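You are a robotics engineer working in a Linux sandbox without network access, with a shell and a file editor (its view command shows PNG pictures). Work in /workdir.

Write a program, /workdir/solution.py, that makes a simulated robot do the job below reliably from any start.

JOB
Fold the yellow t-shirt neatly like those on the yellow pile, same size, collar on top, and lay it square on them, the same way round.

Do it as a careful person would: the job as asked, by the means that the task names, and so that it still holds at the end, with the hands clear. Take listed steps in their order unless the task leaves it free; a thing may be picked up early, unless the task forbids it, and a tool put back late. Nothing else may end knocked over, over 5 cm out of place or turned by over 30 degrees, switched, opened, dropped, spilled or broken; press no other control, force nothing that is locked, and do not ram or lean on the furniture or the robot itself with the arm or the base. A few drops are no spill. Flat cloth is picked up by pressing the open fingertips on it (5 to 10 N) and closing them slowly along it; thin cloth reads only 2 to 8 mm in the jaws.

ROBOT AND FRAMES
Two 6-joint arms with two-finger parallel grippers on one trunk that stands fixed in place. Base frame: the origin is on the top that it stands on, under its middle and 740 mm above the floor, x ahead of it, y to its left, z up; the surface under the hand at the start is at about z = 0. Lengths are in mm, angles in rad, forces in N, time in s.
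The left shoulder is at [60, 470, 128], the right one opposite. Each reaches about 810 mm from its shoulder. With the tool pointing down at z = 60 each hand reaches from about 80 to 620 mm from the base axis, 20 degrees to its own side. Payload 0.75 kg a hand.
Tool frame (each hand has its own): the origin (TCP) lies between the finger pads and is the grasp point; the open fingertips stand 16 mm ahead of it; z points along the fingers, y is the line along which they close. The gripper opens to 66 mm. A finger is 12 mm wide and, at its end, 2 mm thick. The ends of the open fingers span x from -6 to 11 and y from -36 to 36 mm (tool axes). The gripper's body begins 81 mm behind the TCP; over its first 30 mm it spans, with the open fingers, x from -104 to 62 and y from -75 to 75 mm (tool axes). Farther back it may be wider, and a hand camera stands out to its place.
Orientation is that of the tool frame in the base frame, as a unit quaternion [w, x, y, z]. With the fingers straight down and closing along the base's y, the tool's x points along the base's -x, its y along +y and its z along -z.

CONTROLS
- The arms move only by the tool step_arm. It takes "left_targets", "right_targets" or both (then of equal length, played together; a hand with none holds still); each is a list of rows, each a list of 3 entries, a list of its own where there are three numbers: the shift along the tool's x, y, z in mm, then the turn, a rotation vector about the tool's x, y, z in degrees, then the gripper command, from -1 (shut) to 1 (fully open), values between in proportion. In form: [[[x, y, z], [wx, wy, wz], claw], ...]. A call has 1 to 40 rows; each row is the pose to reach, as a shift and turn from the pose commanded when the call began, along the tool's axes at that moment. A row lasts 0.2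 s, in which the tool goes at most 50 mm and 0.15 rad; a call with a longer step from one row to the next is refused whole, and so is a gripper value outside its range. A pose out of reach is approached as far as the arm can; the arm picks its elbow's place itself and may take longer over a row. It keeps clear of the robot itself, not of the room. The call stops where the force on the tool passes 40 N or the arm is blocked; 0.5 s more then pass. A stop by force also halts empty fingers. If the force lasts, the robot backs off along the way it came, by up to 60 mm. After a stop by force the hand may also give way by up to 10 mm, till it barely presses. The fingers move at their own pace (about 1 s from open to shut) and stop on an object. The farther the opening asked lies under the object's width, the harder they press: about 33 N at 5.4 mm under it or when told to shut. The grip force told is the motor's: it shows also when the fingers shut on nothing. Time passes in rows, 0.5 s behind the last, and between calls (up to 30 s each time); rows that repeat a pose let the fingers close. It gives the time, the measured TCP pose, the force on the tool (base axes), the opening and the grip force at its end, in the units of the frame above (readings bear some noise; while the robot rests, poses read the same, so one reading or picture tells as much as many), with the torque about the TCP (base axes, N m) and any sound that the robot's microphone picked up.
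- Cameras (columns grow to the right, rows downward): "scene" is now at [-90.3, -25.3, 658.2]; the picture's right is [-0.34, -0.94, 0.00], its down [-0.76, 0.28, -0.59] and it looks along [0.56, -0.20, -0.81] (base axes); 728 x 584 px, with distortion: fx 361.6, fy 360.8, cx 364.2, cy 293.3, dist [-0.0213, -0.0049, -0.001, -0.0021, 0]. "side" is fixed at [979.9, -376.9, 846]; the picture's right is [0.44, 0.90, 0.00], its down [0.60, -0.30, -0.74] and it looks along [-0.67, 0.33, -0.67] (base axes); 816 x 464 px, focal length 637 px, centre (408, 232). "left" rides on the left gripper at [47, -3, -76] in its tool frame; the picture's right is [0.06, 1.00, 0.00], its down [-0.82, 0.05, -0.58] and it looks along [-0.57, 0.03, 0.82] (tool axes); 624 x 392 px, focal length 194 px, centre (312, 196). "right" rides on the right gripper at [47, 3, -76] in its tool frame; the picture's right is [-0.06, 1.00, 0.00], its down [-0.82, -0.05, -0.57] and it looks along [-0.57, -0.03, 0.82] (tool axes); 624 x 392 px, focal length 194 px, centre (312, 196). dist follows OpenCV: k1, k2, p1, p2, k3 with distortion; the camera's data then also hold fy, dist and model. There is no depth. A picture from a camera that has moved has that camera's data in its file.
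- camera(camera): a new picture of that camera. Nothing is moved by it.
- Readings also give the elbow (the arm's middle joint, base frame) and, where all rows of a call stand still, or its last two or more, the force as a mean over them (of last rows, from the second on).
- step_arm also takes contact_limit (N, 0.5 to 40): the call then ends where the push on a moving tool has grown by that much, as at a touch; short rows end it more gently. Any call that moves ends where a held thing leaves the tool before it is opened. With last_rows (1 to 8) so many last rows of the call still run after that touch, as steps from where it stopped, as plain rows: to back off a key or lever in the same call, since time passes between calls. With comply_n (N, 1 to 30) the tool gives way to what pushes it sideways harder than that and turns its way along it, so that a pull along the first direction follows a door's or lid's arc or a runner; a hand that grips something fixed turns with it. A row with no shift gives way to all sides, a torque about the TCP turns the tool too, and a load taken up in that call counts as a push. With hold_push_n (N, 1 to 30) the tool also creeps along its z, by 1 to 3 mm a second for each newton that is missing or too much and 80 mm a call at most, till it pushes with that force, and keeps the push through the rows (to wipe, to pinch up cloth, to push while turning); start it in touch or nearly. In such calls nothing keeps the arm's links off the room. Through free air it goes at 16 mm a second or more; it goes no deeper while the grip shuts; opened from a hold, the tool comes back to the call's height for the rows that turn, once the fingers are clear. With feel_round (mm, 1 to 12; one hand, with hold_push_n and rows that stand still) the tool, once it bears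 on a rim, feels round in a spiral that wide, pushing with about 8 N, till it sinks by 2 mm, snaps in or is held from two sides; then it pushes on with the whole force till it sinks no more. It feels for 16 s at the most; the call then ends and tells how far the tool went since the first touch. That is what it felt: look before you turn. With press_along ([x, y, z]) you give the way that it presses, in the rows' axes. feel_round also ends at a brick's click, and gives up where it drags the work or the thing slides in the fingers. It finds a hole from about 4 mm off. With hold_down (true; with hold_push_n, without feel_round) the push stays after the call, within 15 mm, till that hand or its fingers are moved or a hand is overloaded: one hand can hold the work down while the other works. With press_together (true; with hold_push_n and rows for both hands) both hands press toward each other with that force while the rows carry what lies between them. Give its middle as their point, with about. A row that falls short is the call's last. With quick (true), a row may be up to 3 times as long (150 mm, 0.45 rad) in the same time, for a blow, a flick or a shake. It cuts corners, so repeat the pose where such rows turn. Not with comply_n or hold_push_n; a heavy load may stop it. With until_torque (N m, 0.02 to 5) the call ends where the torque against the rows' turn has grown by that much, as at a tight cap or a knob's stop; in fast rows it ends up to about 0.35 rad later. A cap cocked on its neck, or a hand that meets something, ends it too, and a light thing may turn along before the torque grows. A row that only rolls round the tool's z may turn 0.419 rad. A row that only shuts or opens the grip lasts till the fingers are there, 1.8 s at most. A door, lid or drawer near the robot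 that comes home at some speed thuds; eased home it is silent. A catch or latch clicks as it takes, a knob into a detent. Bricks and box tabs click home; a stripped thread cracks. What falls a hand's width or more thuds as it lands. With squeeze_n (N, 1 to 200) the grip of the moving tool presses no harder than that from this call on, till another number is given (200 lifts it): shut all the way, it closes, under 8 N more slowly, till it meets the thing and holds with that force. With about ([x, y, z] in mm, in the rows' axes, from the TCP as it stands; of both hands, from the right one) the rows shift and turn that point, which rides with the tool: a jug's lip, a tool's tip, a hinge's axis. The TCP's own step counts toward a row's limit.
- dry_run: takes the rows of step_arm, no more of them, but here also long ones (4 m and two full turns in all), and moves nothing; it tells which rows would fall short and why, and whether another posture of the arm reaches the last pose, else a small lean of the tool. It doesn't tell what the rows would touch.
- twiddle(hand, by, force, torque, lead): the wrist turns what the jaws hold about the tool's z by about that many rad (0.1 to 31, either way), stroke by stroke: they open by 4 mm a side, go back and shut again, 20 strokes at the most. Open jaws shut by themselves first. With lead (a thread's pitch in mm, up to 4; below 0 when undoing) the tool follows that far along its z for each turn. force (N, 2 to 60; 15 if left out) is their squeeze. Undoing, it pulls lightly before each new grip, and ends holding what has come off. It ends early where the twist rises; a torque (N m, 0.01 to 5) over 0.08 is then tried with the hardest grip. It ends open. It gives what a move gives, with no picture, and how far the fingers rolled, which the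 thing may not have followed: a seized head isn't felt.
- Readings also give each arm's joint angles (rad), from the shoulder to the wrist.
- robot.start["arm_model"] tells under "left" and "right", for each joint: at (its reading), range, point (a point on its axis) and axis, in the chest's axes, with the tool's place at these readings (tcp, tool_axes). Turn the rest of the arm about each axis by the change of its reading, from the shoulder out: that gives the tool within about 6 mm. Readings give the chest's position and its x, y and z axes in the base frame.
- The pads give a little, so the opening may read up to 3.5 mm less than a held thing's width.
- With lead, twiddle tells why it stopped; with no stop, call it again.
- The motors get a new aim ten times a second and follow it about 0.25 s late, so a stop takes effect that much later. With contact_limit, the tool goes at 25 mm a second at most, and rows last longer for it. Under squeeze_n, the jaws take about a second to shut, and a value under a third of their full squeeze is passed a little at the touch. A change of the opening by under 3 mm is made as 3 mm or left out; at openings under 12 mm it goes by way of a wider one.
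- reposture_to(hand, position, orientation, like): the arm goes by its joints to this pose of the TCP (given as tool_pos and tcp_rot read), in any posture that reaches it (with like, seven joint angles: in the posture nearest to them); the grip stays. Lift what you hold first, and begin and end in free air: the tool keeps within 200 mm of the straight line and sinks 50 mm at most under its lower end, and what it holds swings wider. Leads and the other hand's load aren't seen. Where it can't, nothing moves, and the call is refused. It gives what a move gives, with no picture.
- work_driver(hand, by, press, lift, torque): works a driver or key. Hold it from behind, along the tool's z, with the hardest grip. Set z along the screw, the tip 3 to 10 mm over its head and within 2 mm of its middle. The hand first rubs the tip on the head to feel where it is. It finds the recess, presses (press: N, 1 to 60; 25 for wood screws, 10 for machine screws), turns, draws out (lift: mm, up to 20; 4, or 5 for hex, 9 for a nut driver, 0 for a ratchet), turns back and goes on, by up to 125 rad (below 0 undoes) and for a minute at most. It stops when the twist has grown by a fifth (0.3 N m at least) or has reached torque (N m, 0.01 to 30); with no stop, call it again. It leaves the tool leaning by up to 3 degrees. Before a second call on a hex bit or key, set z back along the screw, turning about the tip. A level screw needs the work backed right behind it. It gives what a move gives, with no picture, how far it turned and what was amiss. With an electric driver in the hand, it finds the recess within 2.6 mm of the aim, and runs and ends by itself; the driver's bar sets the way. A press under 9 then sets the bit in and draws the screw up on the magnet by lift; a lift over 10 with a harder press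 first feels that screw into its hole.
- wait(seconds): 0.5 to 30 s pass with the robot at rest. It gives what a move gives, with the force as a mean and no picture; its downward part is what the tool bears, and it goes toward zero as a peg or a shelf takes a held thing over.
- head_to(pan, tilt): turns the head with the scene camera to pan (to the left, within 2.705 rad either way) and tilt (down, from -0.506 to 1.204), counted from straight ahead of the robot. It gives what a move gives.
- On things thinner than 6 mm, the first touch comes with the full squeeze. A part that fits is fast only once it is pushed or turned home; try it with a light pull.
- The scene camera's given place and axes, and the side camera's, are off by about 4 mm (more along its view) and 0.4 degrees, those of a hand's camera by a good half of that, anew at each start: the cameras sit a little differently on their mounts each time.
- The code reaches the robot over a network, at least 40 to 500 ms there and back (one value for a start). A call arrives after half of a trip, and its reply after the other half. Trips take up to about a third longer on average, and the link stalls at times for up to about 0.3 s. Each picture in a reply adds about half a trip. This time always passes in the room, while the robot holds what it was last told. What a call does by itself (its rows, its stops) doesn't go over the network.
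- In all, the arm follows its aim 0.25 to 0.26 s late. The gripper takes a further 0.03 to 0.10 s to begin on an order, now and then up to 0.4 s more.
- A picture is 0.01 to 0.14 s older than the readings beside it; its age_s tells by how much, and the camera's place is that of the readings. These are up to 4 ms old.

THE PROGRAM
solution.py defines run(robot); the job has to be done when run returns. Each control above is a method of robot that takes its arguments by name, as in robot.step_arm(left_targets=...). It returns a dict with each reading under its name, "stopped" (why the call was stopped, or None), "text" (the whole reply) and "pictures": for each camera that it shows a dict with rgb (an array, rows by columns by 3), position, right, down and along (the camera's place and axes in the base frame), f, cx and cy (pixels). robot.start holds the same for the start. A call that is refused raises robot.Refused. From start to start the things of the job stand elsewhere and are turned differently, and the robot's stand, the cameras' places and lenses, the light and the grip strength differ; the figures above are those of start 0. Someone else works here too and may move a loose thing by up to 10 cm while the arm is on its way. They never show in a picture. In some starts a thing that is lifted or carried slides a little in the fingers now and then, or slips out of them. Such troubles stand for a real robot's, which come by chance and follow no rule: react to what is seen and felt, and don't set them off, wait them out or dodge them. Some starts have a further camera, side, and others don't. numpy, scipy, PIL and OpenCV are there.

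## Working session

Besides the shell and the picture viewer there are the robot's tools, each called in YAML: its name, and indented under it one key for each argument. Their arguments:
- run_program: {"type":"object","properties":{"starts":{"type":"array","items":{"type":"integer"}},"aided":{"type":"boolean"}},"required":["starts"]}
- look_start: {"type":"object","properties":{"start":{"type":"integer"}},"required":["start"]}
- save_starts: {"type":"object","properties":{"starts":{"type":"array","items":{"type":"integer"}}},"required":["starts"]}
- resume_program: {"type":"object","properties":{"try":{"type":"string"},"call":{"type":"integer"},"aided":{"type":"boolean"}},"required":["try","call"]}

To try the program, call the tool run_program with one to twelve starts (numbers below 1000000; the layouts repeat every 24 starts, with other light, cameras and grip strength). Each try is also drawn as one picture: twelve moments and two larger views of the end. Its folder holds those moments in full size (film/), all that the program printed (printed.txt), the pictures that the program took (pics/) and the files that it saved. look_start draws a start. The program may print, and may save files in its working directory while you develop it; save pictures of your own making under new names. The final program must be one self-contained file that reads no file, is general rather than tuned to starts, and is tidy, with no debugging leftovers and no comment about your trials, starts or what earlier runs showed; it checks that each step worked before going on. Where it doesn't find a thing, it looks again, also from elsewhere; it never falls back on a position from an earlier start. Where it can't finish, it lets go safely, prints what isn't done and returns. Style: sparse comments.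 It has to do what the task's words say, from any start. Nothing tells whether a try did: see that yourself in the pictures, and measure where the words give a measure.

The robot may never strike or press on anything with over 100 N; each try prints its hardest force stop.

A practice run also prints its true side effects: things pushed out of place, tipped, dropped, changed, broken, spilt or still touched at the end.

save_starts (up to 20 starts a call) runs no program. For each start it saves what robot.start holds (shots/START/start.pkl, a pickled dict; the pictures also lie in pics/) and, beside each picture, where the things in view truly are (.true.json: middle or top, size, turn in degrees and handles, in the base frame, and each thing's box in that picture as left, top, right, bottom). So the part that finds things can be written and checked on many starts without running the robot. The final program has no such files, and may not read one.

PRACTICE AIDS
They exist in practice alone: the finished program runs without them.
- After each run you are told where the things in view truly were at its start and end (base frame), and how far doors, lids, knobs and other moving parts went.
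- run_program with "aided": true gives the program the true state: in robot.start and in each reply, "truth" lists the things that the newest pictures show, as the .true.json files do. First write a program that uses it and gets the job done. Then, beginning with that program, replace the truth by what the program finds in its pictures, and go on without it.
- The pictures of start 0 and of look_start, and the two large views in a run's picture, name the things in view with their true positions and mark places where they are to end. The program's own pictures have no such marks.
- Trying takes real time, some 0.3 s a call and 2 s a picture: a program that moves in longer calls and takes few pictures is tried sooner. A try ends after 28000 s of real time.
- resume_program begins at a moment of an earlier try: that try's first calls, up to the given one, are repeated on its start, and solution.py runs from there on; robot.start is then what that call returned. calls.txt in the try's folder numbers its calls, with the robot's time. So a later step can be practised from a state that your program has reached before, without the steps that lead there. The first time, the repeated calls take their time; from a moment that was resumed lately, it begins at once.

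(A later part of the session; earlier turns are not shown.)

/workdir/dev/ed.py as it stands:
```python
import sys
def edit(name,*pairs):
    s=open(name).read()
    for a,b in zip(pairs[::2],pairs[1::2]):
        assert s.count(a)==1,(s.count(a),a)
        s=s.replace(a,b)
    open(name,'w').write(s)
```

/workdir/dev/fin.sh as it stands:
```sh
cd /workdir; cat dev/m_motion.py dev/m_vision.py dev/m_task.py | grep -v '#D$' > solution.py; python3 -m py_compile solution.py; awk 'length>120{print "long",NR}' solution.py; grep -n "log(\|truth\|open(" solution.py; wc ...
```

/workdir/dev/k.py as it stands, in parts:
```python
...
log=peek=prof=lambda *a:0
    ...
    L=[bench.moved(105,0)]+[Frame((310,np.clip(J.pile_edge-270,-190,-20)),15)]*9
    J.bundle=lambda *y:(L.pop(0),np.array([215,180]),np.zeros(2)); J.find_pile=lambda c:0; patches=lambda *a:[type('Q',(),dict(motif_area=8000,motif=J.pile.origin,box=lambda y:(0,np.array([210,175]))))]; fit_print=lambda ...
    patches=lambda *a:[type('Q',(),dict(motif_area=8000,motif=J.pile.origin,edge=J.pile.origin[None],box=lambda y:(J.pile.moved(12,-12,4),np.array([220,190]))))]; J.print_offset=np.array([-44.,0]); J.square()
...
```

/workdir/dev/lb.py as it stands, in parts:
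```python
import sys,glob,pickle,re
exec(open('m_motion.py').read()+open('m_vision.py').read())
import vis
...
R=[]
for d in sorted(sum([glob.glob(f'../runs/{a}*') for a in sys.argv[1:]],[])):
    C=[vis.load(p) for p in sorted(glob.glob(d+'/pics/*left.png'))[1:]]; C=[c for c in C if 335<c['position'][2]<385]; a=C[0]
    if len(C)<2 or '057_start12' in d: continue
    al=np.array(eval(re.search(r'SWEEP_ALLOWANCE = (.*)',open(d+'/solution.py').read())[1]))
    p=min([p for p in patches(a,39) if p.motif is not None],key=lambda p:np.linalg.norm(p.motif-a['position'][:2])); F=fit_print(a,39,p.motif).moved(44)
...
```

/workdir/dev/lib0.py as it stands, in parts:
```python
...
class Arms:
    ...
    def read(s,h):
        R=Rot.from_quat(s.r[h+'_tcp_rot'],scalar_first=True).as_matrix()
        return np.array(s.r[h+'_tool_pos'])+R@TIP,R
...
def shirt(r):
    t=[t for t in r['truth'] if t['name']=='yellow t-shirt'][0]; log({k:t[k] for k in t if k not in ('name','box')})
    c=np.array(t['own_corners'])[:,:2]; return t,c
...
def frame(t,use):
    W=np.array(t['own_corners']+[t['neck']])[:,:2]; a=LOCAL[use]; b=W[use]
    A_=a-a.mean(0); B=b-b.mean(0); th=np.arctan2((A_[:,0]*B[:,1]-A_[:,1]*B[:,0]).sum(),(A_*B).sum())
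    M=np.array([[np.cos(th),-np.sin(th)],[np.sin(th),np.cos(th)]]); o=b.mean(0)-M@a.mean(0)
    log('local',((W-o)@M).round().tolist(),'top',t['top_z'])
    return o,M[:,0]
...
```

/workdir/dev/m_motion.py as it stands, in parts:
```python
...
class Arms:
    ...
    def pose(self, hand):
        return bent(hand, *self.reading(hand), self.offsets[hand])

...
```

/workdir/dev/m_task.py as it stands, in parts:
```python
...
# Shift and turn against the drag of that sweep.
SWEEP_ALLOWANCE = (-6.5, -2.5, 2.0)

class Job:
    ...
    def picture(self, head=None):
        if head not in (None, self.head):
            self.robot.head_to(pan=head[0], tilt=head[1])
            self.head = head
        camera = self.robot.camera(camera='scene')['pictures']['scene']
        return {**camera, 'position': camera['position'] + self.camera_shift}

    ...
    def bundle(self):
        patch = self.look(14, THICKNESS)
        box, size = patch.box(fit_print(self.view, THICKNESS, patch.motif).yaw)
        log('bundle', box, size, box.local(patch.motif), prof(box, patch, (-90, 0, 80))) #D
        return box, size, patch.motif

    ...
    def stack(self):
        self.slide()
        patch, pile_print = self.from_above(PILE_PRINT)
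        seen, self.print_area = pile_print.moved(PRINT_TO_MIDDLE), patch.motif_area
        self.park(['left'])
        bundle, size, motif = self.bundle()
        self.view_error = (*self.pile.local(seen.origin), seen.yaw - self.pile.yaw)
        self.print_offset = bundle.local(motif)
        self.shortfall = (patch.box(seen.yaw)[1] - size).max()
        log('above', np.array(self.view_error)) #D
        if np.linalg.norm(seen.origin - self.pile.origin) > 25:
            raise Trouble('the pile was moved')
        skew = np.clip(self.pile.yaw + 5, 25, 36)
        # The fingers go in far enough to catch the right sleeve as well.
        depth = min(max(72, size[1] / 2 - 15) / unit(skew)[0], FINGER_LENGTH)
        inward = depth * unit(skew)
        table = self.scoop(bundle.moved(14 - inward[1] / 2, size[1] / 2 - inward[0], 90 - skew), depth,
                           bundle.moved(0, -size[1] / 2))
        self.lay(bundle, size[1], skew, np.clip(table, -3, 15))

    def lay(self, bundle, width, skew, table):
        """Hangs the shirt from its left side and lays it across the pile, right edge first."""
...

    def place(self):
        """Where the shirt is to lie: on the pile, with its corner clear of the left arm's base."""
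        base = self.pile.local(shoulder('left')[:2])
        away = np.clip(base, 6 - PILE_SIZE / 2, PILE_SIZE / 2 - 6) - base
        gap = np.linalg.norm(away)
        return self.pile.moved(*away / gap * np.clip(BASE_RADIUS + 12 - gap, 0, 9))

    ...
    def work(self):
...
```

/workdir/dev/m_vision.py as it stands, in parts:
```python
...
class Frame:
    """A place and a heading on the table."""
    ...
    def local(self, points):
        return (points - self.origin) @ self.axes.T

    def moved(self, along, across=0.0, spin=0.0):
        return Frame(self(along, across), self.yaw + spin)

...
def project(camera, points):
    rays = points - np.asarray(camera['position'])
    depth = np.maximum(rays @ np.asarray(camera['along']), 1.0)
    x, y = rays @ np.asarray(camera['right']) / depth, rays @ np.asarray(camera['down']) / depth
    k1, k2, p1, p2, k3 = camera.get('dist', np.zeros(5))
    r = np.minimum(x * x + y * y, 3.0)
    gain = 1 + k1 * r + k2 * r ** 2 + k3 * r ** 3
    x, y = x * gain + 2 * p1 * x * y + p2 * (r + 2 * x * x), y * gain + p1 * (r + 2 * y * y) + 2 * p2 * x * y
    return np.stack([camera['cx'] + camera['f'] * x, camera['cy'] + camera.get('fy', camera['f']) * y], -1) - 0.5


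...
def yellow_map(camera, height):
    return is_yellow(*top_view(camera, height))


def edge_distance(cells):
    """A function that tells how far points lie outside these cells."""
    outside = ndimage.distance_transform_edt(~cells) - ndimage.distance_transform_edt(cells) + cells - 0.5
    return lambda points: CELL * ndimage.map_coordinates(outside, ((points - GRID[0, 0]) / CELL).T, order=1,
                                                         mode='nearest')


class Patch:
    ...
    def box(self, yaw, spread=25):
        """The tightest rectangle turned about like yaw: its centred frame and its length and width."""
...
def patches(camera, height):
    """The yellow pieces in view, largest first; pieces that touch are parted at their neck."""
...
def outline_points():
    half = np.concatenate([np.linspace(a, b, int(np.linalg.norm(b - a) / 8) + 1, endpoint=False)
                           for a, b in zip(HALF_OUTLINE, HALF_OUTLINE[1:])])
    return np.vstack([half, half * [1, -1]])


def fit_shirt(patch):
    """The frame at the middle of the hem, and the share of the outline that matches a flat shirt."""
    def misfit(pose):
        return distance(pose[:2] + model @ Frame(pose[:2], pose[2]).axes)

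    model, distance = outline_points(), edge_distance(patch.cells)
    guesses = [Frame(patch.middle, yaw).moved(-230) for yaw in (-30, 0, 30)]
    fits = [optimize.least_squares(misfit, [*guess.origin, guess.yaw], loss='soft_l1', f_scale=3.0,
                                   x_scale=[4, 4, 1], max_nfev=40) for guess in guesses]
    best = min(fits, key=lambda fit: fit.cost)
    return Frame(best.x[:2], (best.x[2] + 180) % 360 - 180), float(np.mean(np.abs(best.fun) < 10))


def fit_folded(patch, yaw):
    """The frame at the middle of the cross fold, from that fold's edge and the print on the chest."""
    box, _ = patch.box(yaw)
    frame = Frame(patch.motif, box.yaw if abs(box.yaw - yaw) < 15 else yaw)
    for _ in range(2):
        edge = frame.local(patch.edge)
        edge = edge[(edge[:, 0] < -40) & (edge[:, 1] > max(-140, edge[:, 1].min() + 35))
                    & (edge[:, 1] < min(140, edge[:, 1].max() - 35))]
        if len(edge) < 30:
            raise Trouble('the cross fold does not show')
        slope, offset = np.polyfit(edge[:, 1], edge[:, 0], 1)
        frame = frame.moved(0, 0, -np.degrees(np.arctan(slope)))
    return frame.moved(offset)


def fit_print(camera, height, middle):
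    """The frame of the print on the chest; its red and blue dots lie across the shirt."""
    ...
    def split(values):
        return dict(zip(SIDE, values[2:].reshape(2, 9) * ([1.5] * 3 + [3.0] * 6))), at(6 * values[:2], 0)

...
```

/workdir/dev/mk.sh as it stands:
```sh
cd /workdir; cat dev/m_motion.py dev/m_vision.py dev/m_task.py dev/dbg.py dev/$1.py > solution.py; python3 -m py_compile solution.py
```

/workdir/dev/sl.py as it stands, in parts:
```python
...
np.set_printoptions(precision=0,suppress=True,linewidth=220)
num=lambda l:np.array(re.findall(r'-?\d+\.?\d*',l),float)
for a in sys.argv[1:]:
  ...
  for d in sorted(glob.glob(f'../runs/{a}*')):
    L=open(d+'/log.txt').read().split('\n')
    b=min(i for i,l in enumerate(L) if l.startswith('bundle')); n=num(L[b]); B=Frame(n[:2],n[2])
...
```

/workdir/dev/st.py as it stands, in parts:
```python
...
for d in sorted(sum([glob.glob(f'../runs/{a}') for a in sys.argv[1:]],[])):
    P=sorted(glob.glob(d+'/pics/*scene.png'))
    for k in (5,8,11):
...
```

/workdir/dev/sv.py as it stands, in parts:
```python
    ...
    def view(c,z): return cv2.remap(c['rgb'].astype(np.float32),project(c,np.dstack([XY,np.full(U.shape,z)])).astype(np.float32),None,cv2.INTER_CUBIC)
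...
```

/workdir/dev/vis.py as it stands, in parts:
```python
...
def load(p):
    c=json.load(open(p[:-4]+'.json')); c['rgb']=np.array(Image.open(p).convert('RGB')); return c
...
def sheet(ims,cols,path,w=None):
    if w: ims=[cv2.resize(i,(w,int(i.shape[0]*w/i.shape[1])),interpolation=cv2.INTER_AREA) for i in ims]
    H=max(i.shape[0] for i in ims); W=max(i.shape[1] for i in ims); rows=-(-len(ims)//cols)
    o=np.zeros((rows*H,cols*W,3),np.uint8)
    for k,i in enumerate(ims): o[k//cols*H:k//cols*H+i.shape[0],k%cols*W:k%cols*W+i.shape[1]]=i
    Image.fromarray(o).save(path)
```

View /workdir/tmp/a.png

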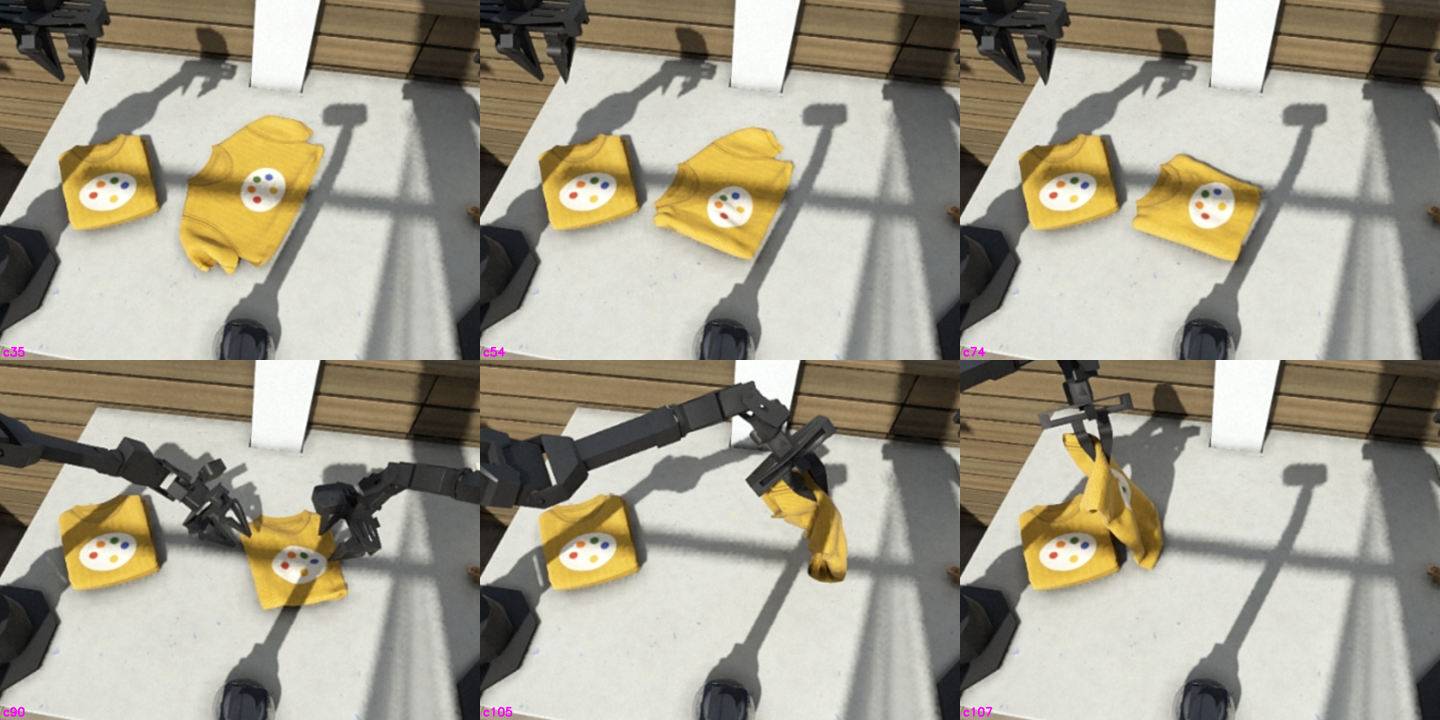

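```bash
cd /workdir/dev; cat > ld.py <<'E'
# print pose at landing (still clamped, scene camera) against the pose after the sweep (from above)
import sys,glob,pickle,re
exec(open('m_motion.py').read()+open('m_vision.py').read())
import vis
np.set_printoptions(precision=2,suppress=True,linewidth=200)
num=lambda l:np.array(re.findall(r'-?\d+\.?\d*',l),float)
R=[];ims=[]
for d in sorted(sum([glob.glob(f'../runs/{a}*') for a in sys.argv[1:]],[])):
    N=[p for p in sorted(glob.glob(d+'/pics/*left.png'))[1:] if 335<vis.load(p)['position'][2]<385]
    if len(N)<2: continue
    a,b=vis.load(N[0]),vis.load(N[1]); S=sorted(glob.glob(d+'/pics/*scene.png'))
    s0=vis.load([s for s in S if s>N[0]][0]); s1=vis.load([s for s in S if s<N[1]][-1])
    L=open(d+'/log.txt').read().split('\n'); bn=num([l for l in L if l.startswith('bundle')][-1]); pn=num([l for l in L if l.startswith('pile')][-1]); cl=num([l for l in L if l.startswith('clamp')][-1]); tb=num([l for l in L if l.startswith('table')][-1])
    p=min([p for p in patches(a,39) if p.motif is not None],key=lambda p:np.linalg.norm(p.motif-a['position'][:2])); F=fit_print(a,39,p.motif).moved(44)
    P,ps=min(patches(a,30),key=lambda p:np.linalg.norm(p.middle-F.origin)).box(F.yaw)
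    q=min(patches(b,54),key=lambda p:np.linalg.norm(p.middle-F.origin)); B,s=q.box(F.yaw); M=fit_print(b,54,q.motif)
    p0=min(patches(s0,39),key=lambda p:np.linalg.norm(p.middle-pn[:2])); G=fit_print(s0,39,p0.motif).moved(44)
    p1=min(patches(s1,63),key=lambda p:np.linalg.norm(p.middle-pn[:2]))
    g=np.arange(150,-150,-1/.9); U,W=np.meshgrid(g,g,indexing='ij'); XY=G.origin+np.dstack([U,W])@G.axes
    im=cv2.remap(s1['rgb'],project(s1,np.dstack([XY,np.full(U.shape,60.)])).astype(np.float32),None,cv2.INTER_CUBIC); k=lambda u,v:(int((150-v)*.9),int((150-u)*.9))
    cv2.rectangle(im,k(114.5,94.5),k(-114.5,-94.5),(255,0,255),1)
    near=P.local(B.origin)[1]-100*np.radians((B.yaw-P.yaw+M.yaw-F.yaw)/2)
    cv2.putText(im,d[9:].replace('start','')+' %.0f'%near,(5,14),0,.5,(255,0,255),2); ims.append((near,im))
    if p1.motif is None: print(d,'no motif'); continue
    H=fit_print(s1,63,p1.motif)
    R.append([*(G.local(H.origin)-bn[5:7]),H.yaw-G.yaw,*P.local(B.origin),B.yaw-P.yaw,M.yaw-F.yaw,near,*cl,tb[0],bn[4]])
R=np.array(R); print(len(R),'land u v yaw | after u v boxyaw printyaw near | clamp u v table width'); print(R.mean(0)); print(R.std(0)); print(np.corrcoef(R.T)[3:8])
ims.sort(key=lambda x:x[0]); vis.sheet([i for _,i in ims[:6]+ims[-6:]],6,'/workdir/tmp/a.png')
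E
python3 ld.py 043 049 056
```

```text
../runs/043_start24 no motif
../runs/043_start25 no motif
../runs/043_start26 no motif
../runs/043_start27 no motif
../runs/043_start28 no motif
../runs/043_start29 no motif
../runs/043_start30 no motif
../runs/043_start32 no motif
../runs/043_start33 no motif
../runs/043_start34 no motif
../runs/043_start35 no motif
../runs/043_start7 no motif
../runs/049_start48 no motif
../runs/049_start49 no motif
../runs/049_start50 no motif
../runs/049_start51 no motif
../runs/049_start52 no motif
../runs/049_start53 no motif
../runs/049_start54 no motif
../runs/049_start55 no motif
../runs/049_start56 no motif
../runs/049_start57 no motif
../runs/049_start58 no motif
../runs/056_start72 no motif
../runs/056_start73 no motif
../runs/056_start74 no motif
../runs/056_start75 no motif
../runs/056_start76 no motif
../runs/056_start77 no motif
../runs/056_start78 no motif
../runs/056_start79 no motif
../runs/056_start80 no motif
../runs/056_start81 no motif
../runs/056_start82 no motif
../runs/056_start83 no motif
0 land u v yaw | after u v boxyaw printyaw near | clamp u v table width
nan
nan/workdir/dev/ld.py:27: RuntimeWarning: Mean of empty slice.
  R=np.array(R); print(len(R),'land u v yaw | after u v boxyaw printyaw near | clamp u v table width'); print(R.mean(0)); print(R.std(0)); print(np.corrcoef(R.T)[3:8])
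numpy/_core/_methods.py:144: RuntimeWarning: invalid value encountered in scalar divide
  ret = ret.dtype.type(ret / rcount)
numpy/_core/_methods.py:222: RuntimeWarning: Degrees of freedom <= 0 for slice
  ret = _var(a, axis=axis, dtype=dtype, out=out, ddof=ddof,
numpy/_core/_methods.py:180: RuntimeWarning: invalid value encountered in divide
  arrmean = um.true_divide(arrmean, div, out=arrmean,
numpy/_core/_methods.py:214: RuntimeWarning: invalid value encountered in scalar divide
  ret = ret.dtype.type(ret / rcount)
numpy/lib/_function_base_impl.py:571: RuntimeWarning: Mean of empty slice.
  avg = a.mean(axis, **keepdims_kw)
numpy/_core/_methods.py:136: RuntimeWarning: invalid value encountered in divide
  ret = um.true_divide(
numpy/lib/_function_base_impl.py:3057: RuntimeWarning: Degrees of freedom <= 0 for slice
  c = cov(x, y, rowvar, dtype=dtype)
numpy/lib/_function_base_impl.py:2914: RuntimeWarning: divide by zero encountered in divide
  c *= np.true_divide(1, fact)
numpy/lib/_function_base_impl.py:2914: RuntimeWarning: invalid value encountered in multiply
  c *= np.true_divide(1, fact)
Traceback (most recent call last):
  File "/workdir/dev/ld.py", line 27, in <module>
    R=np.array(R); print(len(R),'land u v yaw | after u v boxyaw printyaw near | clamp u v table width'); print(R.mean(0)); print(R.std(0)); print(np.corrcoef(R.T)[3:8])
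                                                                                                                                                   ~~~~~~~~~~~~~~~~^^^^^
IndexError: invalid index to scalar variable.
```

View /workdir/tmp/a.png

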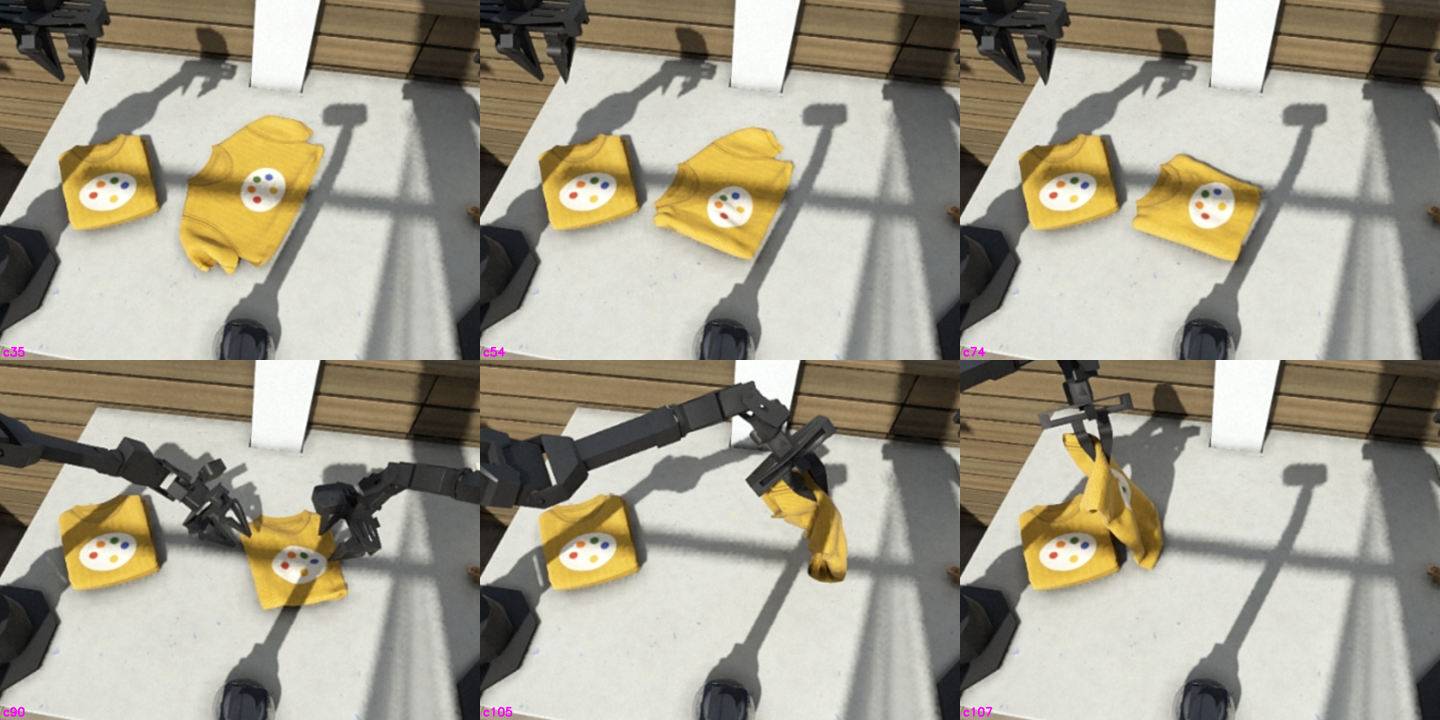

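```bash
cd /workdir/dev; cat > ld.py <<'E'
# true centre / neck per phase of the laying, against the pose seen from above after the sweep
import sys,glob,pickle,re
exec(open('m_motion.py').read()+open('m_vision.py').read())
import vis
np.set_printoptions(precision=1,suppress=True,linewidth=200)
num=lambda l:np.array(re.findall(r'-?\d+\.?\d*',l),float)
R=[];ims=[];X=[];E=[]
for d in sorted(sum([glob.glob(f'../runs/{a}*') for a in sys.argv[1:]],[])):
    N=[p for p in sorted(glob.glob(d+'/pics/*left.png'))[1:] if 335<vis.load(p)['position'][2]<385]
    if len(N)<2: continue
    a,b=vis.load(N[0]),vis.load(N[1]); S=sorted(glob.glob(d+'/pics/*scene.png'))
    s1=vis.load([s for s in S if s<N[1]][-1])
    L=open(d+'/log.txt').read().split('\n'); last=lambda w:num([l for l in L if l.startswith(w)][-1]); bn,pn,cl,tb=map(last,('bundle','pile','clamp','table'))
    p=min([p for p in patches(a,39) if p.motif is not None],key=lambda p:np.linalg.norm(p.motif-a['position'][:2])); F=fit_print(a,39,p.motif).moved(44)
    P,ps=min(patches(a,30),key=lambda p:np.linalg.norm(p.middle-F.origin)).box(F.yaw)
    q=min(patches(b,54),key=lambda p:np.linalg.norm(p.middle-F.origin)); B,s=q.box(F.yaw); M=fit_print(b,54,q.motif)
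    G=Frame(pn[:2],pn[2]); BB=Frame(bn[:2],bn[2])
    g=np.arange(150,-150,-1/.85); U,W=np.meshgrid(g,g,indexing='ij'); XY=G.origin+np.dstack([U,W])@G.axes
    im=cv2.remap(s1['rgb'],project(s1,np.dstack([XY,np.full(U.shape,58.)])).astype(np.float32),None,cv2.INTER_CUBIC); k=lambda u,v:(int((150-v)*.85),int((150-u)*.85))
    cv2.rectangle(im,k(114.5,94.5),k(-114.5,-94.5),(255,0,255),1)
    yaw=(B.yaw-P.yaw+M.yaw-F.yaw)/2; near=P.local(B.origin)[1]-100*np.radians(yaw)
    cv2.putText(im,d[9:].replace('start','')+' %.0f'%near,(5,14),0,.5,(255,0,255),2); ims.append((near,im))
    T=lambda k:[num(l)[:18].reshape(-1,3) for l in L[:k] if l.strip().startswith('T [')][-1][:,:2]
    sm=[i for i,l in enumerate(L) if l.startswith('smooth')]; T0=BB.local(T(max(i for i,l in enumerate(L) if l.startswith('bundle'))))
    D=np.array([G.local(T(i))-T0 for i in sm[:10]+[sm[9]+2]])
    R.append(np.c_[D[:,5],D[:,4,1]]); X.append([near,P.local(B.origin)[1],yaw,*cl,tb[0],bn[4],bn[6],*pn[:3]])
    E.append([num(L[i].split('|')[1])[3:6] for i in sm[:9]])
R=np.array(R);X=np.array(X);E=np.array(E); cc=lambda A:(100*np.array([np.corrcoef(X[:,0],c)[0,1] for c in A.T])).round().astype(int)
for j,n in enumerate(('cu','cv','neckv')): print(n,'mean',R[:,:,j].mean(0),'\n   sd',R[:,:,j].std(0),'\n   corr',cc(R[:,:,j]))
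print('near v yaw clampu clampv table width printv px py pyaw'); print(X.mean(0),X.std(0),cc(X),sep='\n')
for j in range(3): print('err',j,E[:,:,j].mean(0),E[:,:,j].std(0),cc(E[:,:,j]))
ims.sort(key=lambda x:x[0]); vis.sheet([i for _,i in ims[:6]+ims[-6:]],6,'/workdir/tmp/a.png')
E
python3 ld.py 049 056
```

```text
cu mean [-2.6 -2.5 -2.7 -9.2 -8.3 -1.7 -0.8 -0.  -0.2 -0.2 -0.2] 
   sd [3.6 3.5 3.5 7.4 6.6 4.4 4.4 4.7 4.7 4.7 4.7] 
   corr [  3   1  -3 -24 -24  27  31  25  22  22  22]
cv mean [-10.4 -10.3 -10.1  -8.5  -8.5  -8.2  -8.5  -0.7  -1.   -1.   -1. ] 
   sd [6.3 6.2 6.3 7.4 7.3 7.2 7.  8.  7.8 7.8 7.8] 
   corr [82 84 84 82 82 84 85 87 87 87 87]
neckv mean [-7.9 -8.  -7.9  1.3  0.2 -7.7 -9.3  3.4  2.6  2.5  2.5] 
   sd [ 7.   6.9  6.9 12.3 11.6  8.6  9.   8.1  8.5  8.5  8.5] 
   corr [40 33 34 42 42 20 12 22 20 20 20]
near v yaw clampu clampv table width printv px py pyaw
[  1.9   1.1  -0.5  -6.6  14.1   1.  182.4  -3.5 283.1 344.3   4.8]
[ 10.5   7.    2.7   2.5   3.6   1.6   6.4   3.3  57.  123.6  14.7]
[100  93 -85  23 -21  36 -28  13 -13 -15 -13]
err 0 [-0.5  0.6  1.  -0.  -0.7  0.7 -0.5 -0.8  0.3] [1.7 1.  1.  1.3 1.  1.2 1.3 1.2 1.1] [ -4   6  -8  23   6   5   7 -10  13]
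err 1 [-1.2 -1.9 -2.3 -1.5 -1.6 -1.9 -2.3 -1.4 -2.3] [1.  0.6 0.8 0.9 0.8 0.6 0.9 0.9 0.6] [ -2 -31 -41  -4   4 -17   0   6  -1]
err 2 [ 0.   0.7  0.9  0.7  0.9  2.8  0.2 -1.3 -0.4] [1.5 1.5 1.7 1.9 2.  2.1 1.7 1.8 2.2] [ 0 19 23  4  5 19 22 19 21]
```

View /workdir/tmp/a.png

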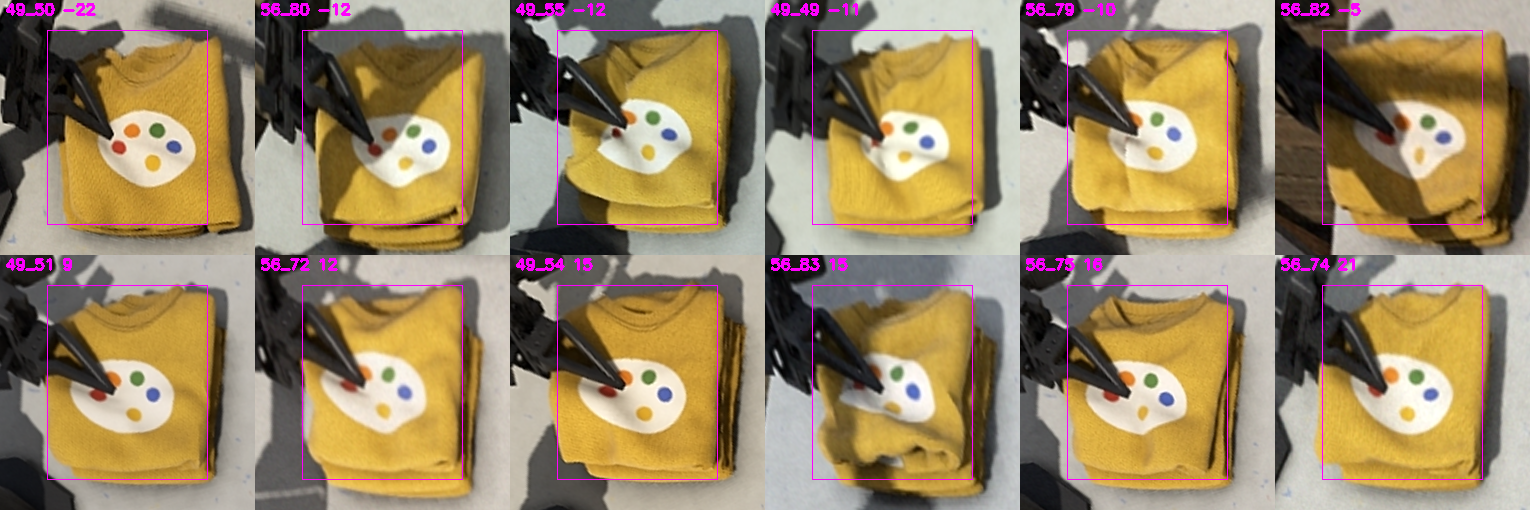

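```bash
cd /workdir/dev; cat > le.py <<'E'
import sys,glob,pickle,re
exec(open('m_motion.py').read()+open('m_vision.py').read()+open('m_task.py').read())
import vis
np.set_printoptions(precision=2,suppress=True,linewidth=200)
num=lambda l:np.array(re.findall(r'-?\d+\.?\d*',l),float)
X=[];Y=[]
for d in sorted(sum([glob.glob(f'../runs/{a}*') for a in sys.argv[1:]],[])):
    N=[p for p in sorted(glob.glob(d+'/pics/*left.png'))[1:] if 335<vis.load(p)['position'][2]<385]
    if len(N)<2: continue
    a,b=vis.load(N[0]),vis.load(N[1]); src=open(d+'/solution.py').read()
    al=np.array(eval(re.search(r'SWEEP_ALLOWANCE = (.*)',src)[1]))
    L=open(d+'/log.txt').read().split('\n'); last=lambda w:num([l for l in L if l.startswith(w)][-1]); bn,pn,cl,tb,ab=map(last,('bundle','pile','clamp','table','above'))
    p=min([p for p in patches(a,39) if p.motif is not None],key=lambda p:np.linalg.norm(p.motif-a['position'][:2])); F=fit_print(a,39,p.motif).moved(44)
    P,ps=min(patches(a,30),key=lambda p:np.linalg.norm(p.middle-F.origin)).box(F.yaw)
    q=min(patches(b,54),key=lambda p:np.linalg.norm(p.middle-F.origin)); B,s=q.box(F.yaw); M=fit_print(b,54,q.motif)
    G=Frame(pn[:2],pn[2]); BB=Frame(bn[:2],bn[2]); J=type('J',(),dict(pile=G))
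    if 'def place' in src: al[:2]+=G.local(Job.place(J).origin)
    yaw=(B.yaw-P.yaw+M.yaw-F.yaw)/2-al[2]; u,v=P.local(B.origin)-al[:2]
    T=lambda k:[num(l)[:18].reshape(-1,3) for l in L[:k] if l.strip().startswith('T [')][-1][:,:2]
    ix=lambda w:max(i for i,l in enumerate(L) if l.startswith(w))
    D=BB.local(T(ix('clamp')))-BB.local(T(ix('bundle')))
    Y.append([u,v,yaw,v-100*np.radians(yaw),v+100*np.radians(yaw)]); X.append([*D[5],np.degrees((D[4,1]-D[5,1])/115),*ab[:3],*cl,tb[0],bn[4],bn[6],bn[2],*pn[:3]])
X=np.array(X);Y=np.array(Y); names='pushu pushv pushyaw abu abv abyaw clu clv table W prv byaw px py pyaw'.split()
print(len(X),Y.mean(0),Y.std(0)); print(names); print(X.mean(0)); print(X.std(0))
for j,n in enumerate('u v yaw near far'.split()):
    print(n,(100*np.array([np.corrcoef(Y[:,j],c)[0,1] for c in X.T])).round())
    S=[]
    for _ in range(3):
        def fit(S):
            A=np.c_[X[:,S],np.ones(len(X))]; w=np.linalg.lstsq(A,Y[:,j],rcond=None)[0]; H=np.diag(A@np.linalg.pinv(A)); return np.sqrt(np.mean(((Y[:,j]-A@w)/(1-H))**2)),w
        S.append(min((k for k in range(X.shape[1]) if k not in S),key=lambda k:fit(S+[k])[0])); e,w=fit(S); print('   ',[names[k] for k in S],round(e,1),w)
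E
python3 le.py 043 049 056
```

```text
35 [ 9.89  2.53 -3.39  8.44 -3.39] [ 3.96  6.19  2.88 10.07  5.06]
['pushu', 'pushv', 'pushyaw', 'abu', 'abv', 'abyaw', 'clu', 'clv', 'table', 'W', 'prv', 'byaw', 'px', 'py', 'pyaw']
[ -1.83  -5.83   4.11  -8.84  -2.45  -0.8   -6.62  14.14   0.95 180.9   -3.38  16.85 283.17 345.19   4.9 ]
[  2.16   2.93   1.4   12.49   5.73   2.32   2.29   3.76   2.17   6.84   3.43   1.7   56.99 123.17  14.61]
u [-10.  11.  18.  23. -31.  23.  33.  -9. -13.  17. -11.  31.  21.  11. -33.]
    ['pyaw'] 4.0 [-0.09 10.34]
    ['pyaw', 'px'] 4.0 [-0.09  0.01  6.13]
    ['pyaw', 'px', 'abu'] 4.1 [-0.09  0.02  0.07  6.6 ]
v [ 48.  72. -64.  -8.  23. -32.  24. -12.  36.  -9.  -5.  12.   2.  -2. -10.]
    ['pushv'] 4.6 [ 1.51 11.35]
    ['pushv', 'table'] 4.3 [ 1.47  0.91 10.24]
    ['pushv', 'table', 'clv'] 4.0 [ 1.57  0.87 -0.41 16.64]
yaw [-51. -51.  59.  -5. -36.  53. -21.  -0. -24.  30. -17.  -5.  36.  36.   5.]
    ['pushyaw'] 2.4 [ 1.21 -8.38]
    ['pushyaw', 'abyaw'] 2.3 [ 0.93  0.43 -6.85]
    ['pushyaw', 'abyaw', 'abu'] 2.0 [ 0.96  0.71 -0.11 -7.71]
near [ 55.  70. -69.  -2.  32. -46.  25.  -7.  34. -20.   6.  10. -17. -19.  -9.]
    ['pushv'] 7.6 [ 2.4  22.42]
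    ['pushv', 'table'] 7.1 [ 2.33  1.39 20.72]
    ['pushv', 'table', 'abyaw'] 7.0 [ 2.06  1.34 -1.1  18.32]
far [  8.  36. -19. -15.  -7.  13.   9. -15.  20.  18. -23.  10.  37.  33.  -8.]
    ['pushv'] 4.9 [0.63 0.29]
    ['pushv', 'px'] 4.5 [  0.78   0.04 -10.43]
    ['pushv', 'px', 'abyaw'] 4.4 [ 0.89  0.04  0.48 -8.79]
```

```bash
cd /workdir/dev; grep -h "^above" ../runs/049*/log.txt ../runs/056*/log.txt | tr -d '[]' | awk '{d=sqrt($2*$2+$3*$3); if(d>m)m=d; s+=d} END{print "view error mean",s/NR,"max",m}'; cp m_vision.py m_vision_060.py; python3 - <<'E'
from ed import edit
edit('m_vision.py',
'''def fit_shirt(patch):
    """The frame at the middle of the hem, and the share of the outline that matches a flat shirt."""
    def misfit(pose):
        return distance(pose[:2] + model @ Frame(pose[:2], pose[2]).axes)

    model, distance = outline_points(), edge_distance(patch.cells)
    guesses = [Frame(patch.middle, yaw).moved(-230) for yaw in (-30, 0, 30)]
''','''def fit_outline(model, cells, guesses):
    """The frame that lays the model's points on the cells' edge, and the share of them that match."""
    def misfit(pose):
        return distance(pose[:2] + model @ Frame(pose[:2], pose[2]).axes)

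    distance = edge_distance(cells)
''',
'''def fit_folded(patch, yaw):
''','''def fit_shirt(patch):
    """The frame at the middle of the hem, and the share of the outline that matches a flat shirt."""
    return fit_outline(outline_points(), patch.cells, [Frame(patch.middle, yaw).moved(-230) for yaw in (-30, 0, 30)])


def fit_pushed(patch, frame, cells):
    """Where the patch's frame has gone, from the edges that a hand at its left side leaves in view."""
    edge = frame.local(patch.edge)
    inside = ndimage.binary_erosion(patch.cells, iterations=10)
    return fit_outline(edge[edge[:, 1] < -0.4 * edge[:, 0]], ndimage.binary_fill_holes(cells | inside), [frame])[0]


def fit_folded(patch, yaw):
''')
edit('m_task.py',
"return box, size, patch.motif","return box, size, patch",
"bundle, size, motif = self.bundle()","bundle, size, cloth = self.bundle()",
"self.print_offset = bundle.local(motif)","self.print_offset = bundle.local(cloth.motif)",
"""        self.lay(bundle, size[1], skew""","""        pushed = fit_pushed(cloth, bundle, yellow_map(self.picture(), 14))
        log('pushed', bundle.local(pushed.origin), round(pushed.yaw - bundle.yaw, 1)); self.arms.picture('left') #D
        self.lay(bundle, size[1], skew""",
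"SWEEP_ALLOWANCE = (-6.5, -2.5, 2.0)","SWEEP_ALLOWANCE = (-7.0, -2.0, 2.7)")
E
sed -i "s/np.array(\[215,180\]),np.zeros(2))/np.array([215,180]),type('Q',(),dict(motif=np.zeros(2)))); fit_pushed=lambda p,f,c:f.moved(-2,-6,4)/" k.py; python3 k.py 0 0 1 | tail -3
python3 - <<'E'
exec(open('m_motion.py').read()+open('m_vision.py').read())
import vis
a=vis.load('../runs/061_start62/pics/086_scene.png'); p=min(patches(a,14),key=lambda p:p.middle[1]); B,s=p.box(15)
b=dict(a,position=np.array(a['position'])+[4,-13,0]); Q=fit_pushed(p,B,yellow_map(b,14)); print(Q.origin-B.origin,Q.yaw-B.yaw)
f,m=fit_shirt(patches(vis.load('../runs/061_start62/pics/003_scene.png'),3)[0]); print(f.origin,f.yaw,m)
E
cat > full2.py <<'E'
def run(robot):
    J=Job(robot); CAMS.update(lay=['scene']); J.work()
E
bash mk.sh full2
```

```text
view error mean 4.17593 max 11.4586
start 0
start 1
[  3.7500659  -13.98584676] -0.23953325597264552
[171.02133868 -75.63144545] -7.0783415617149785 1.0
```

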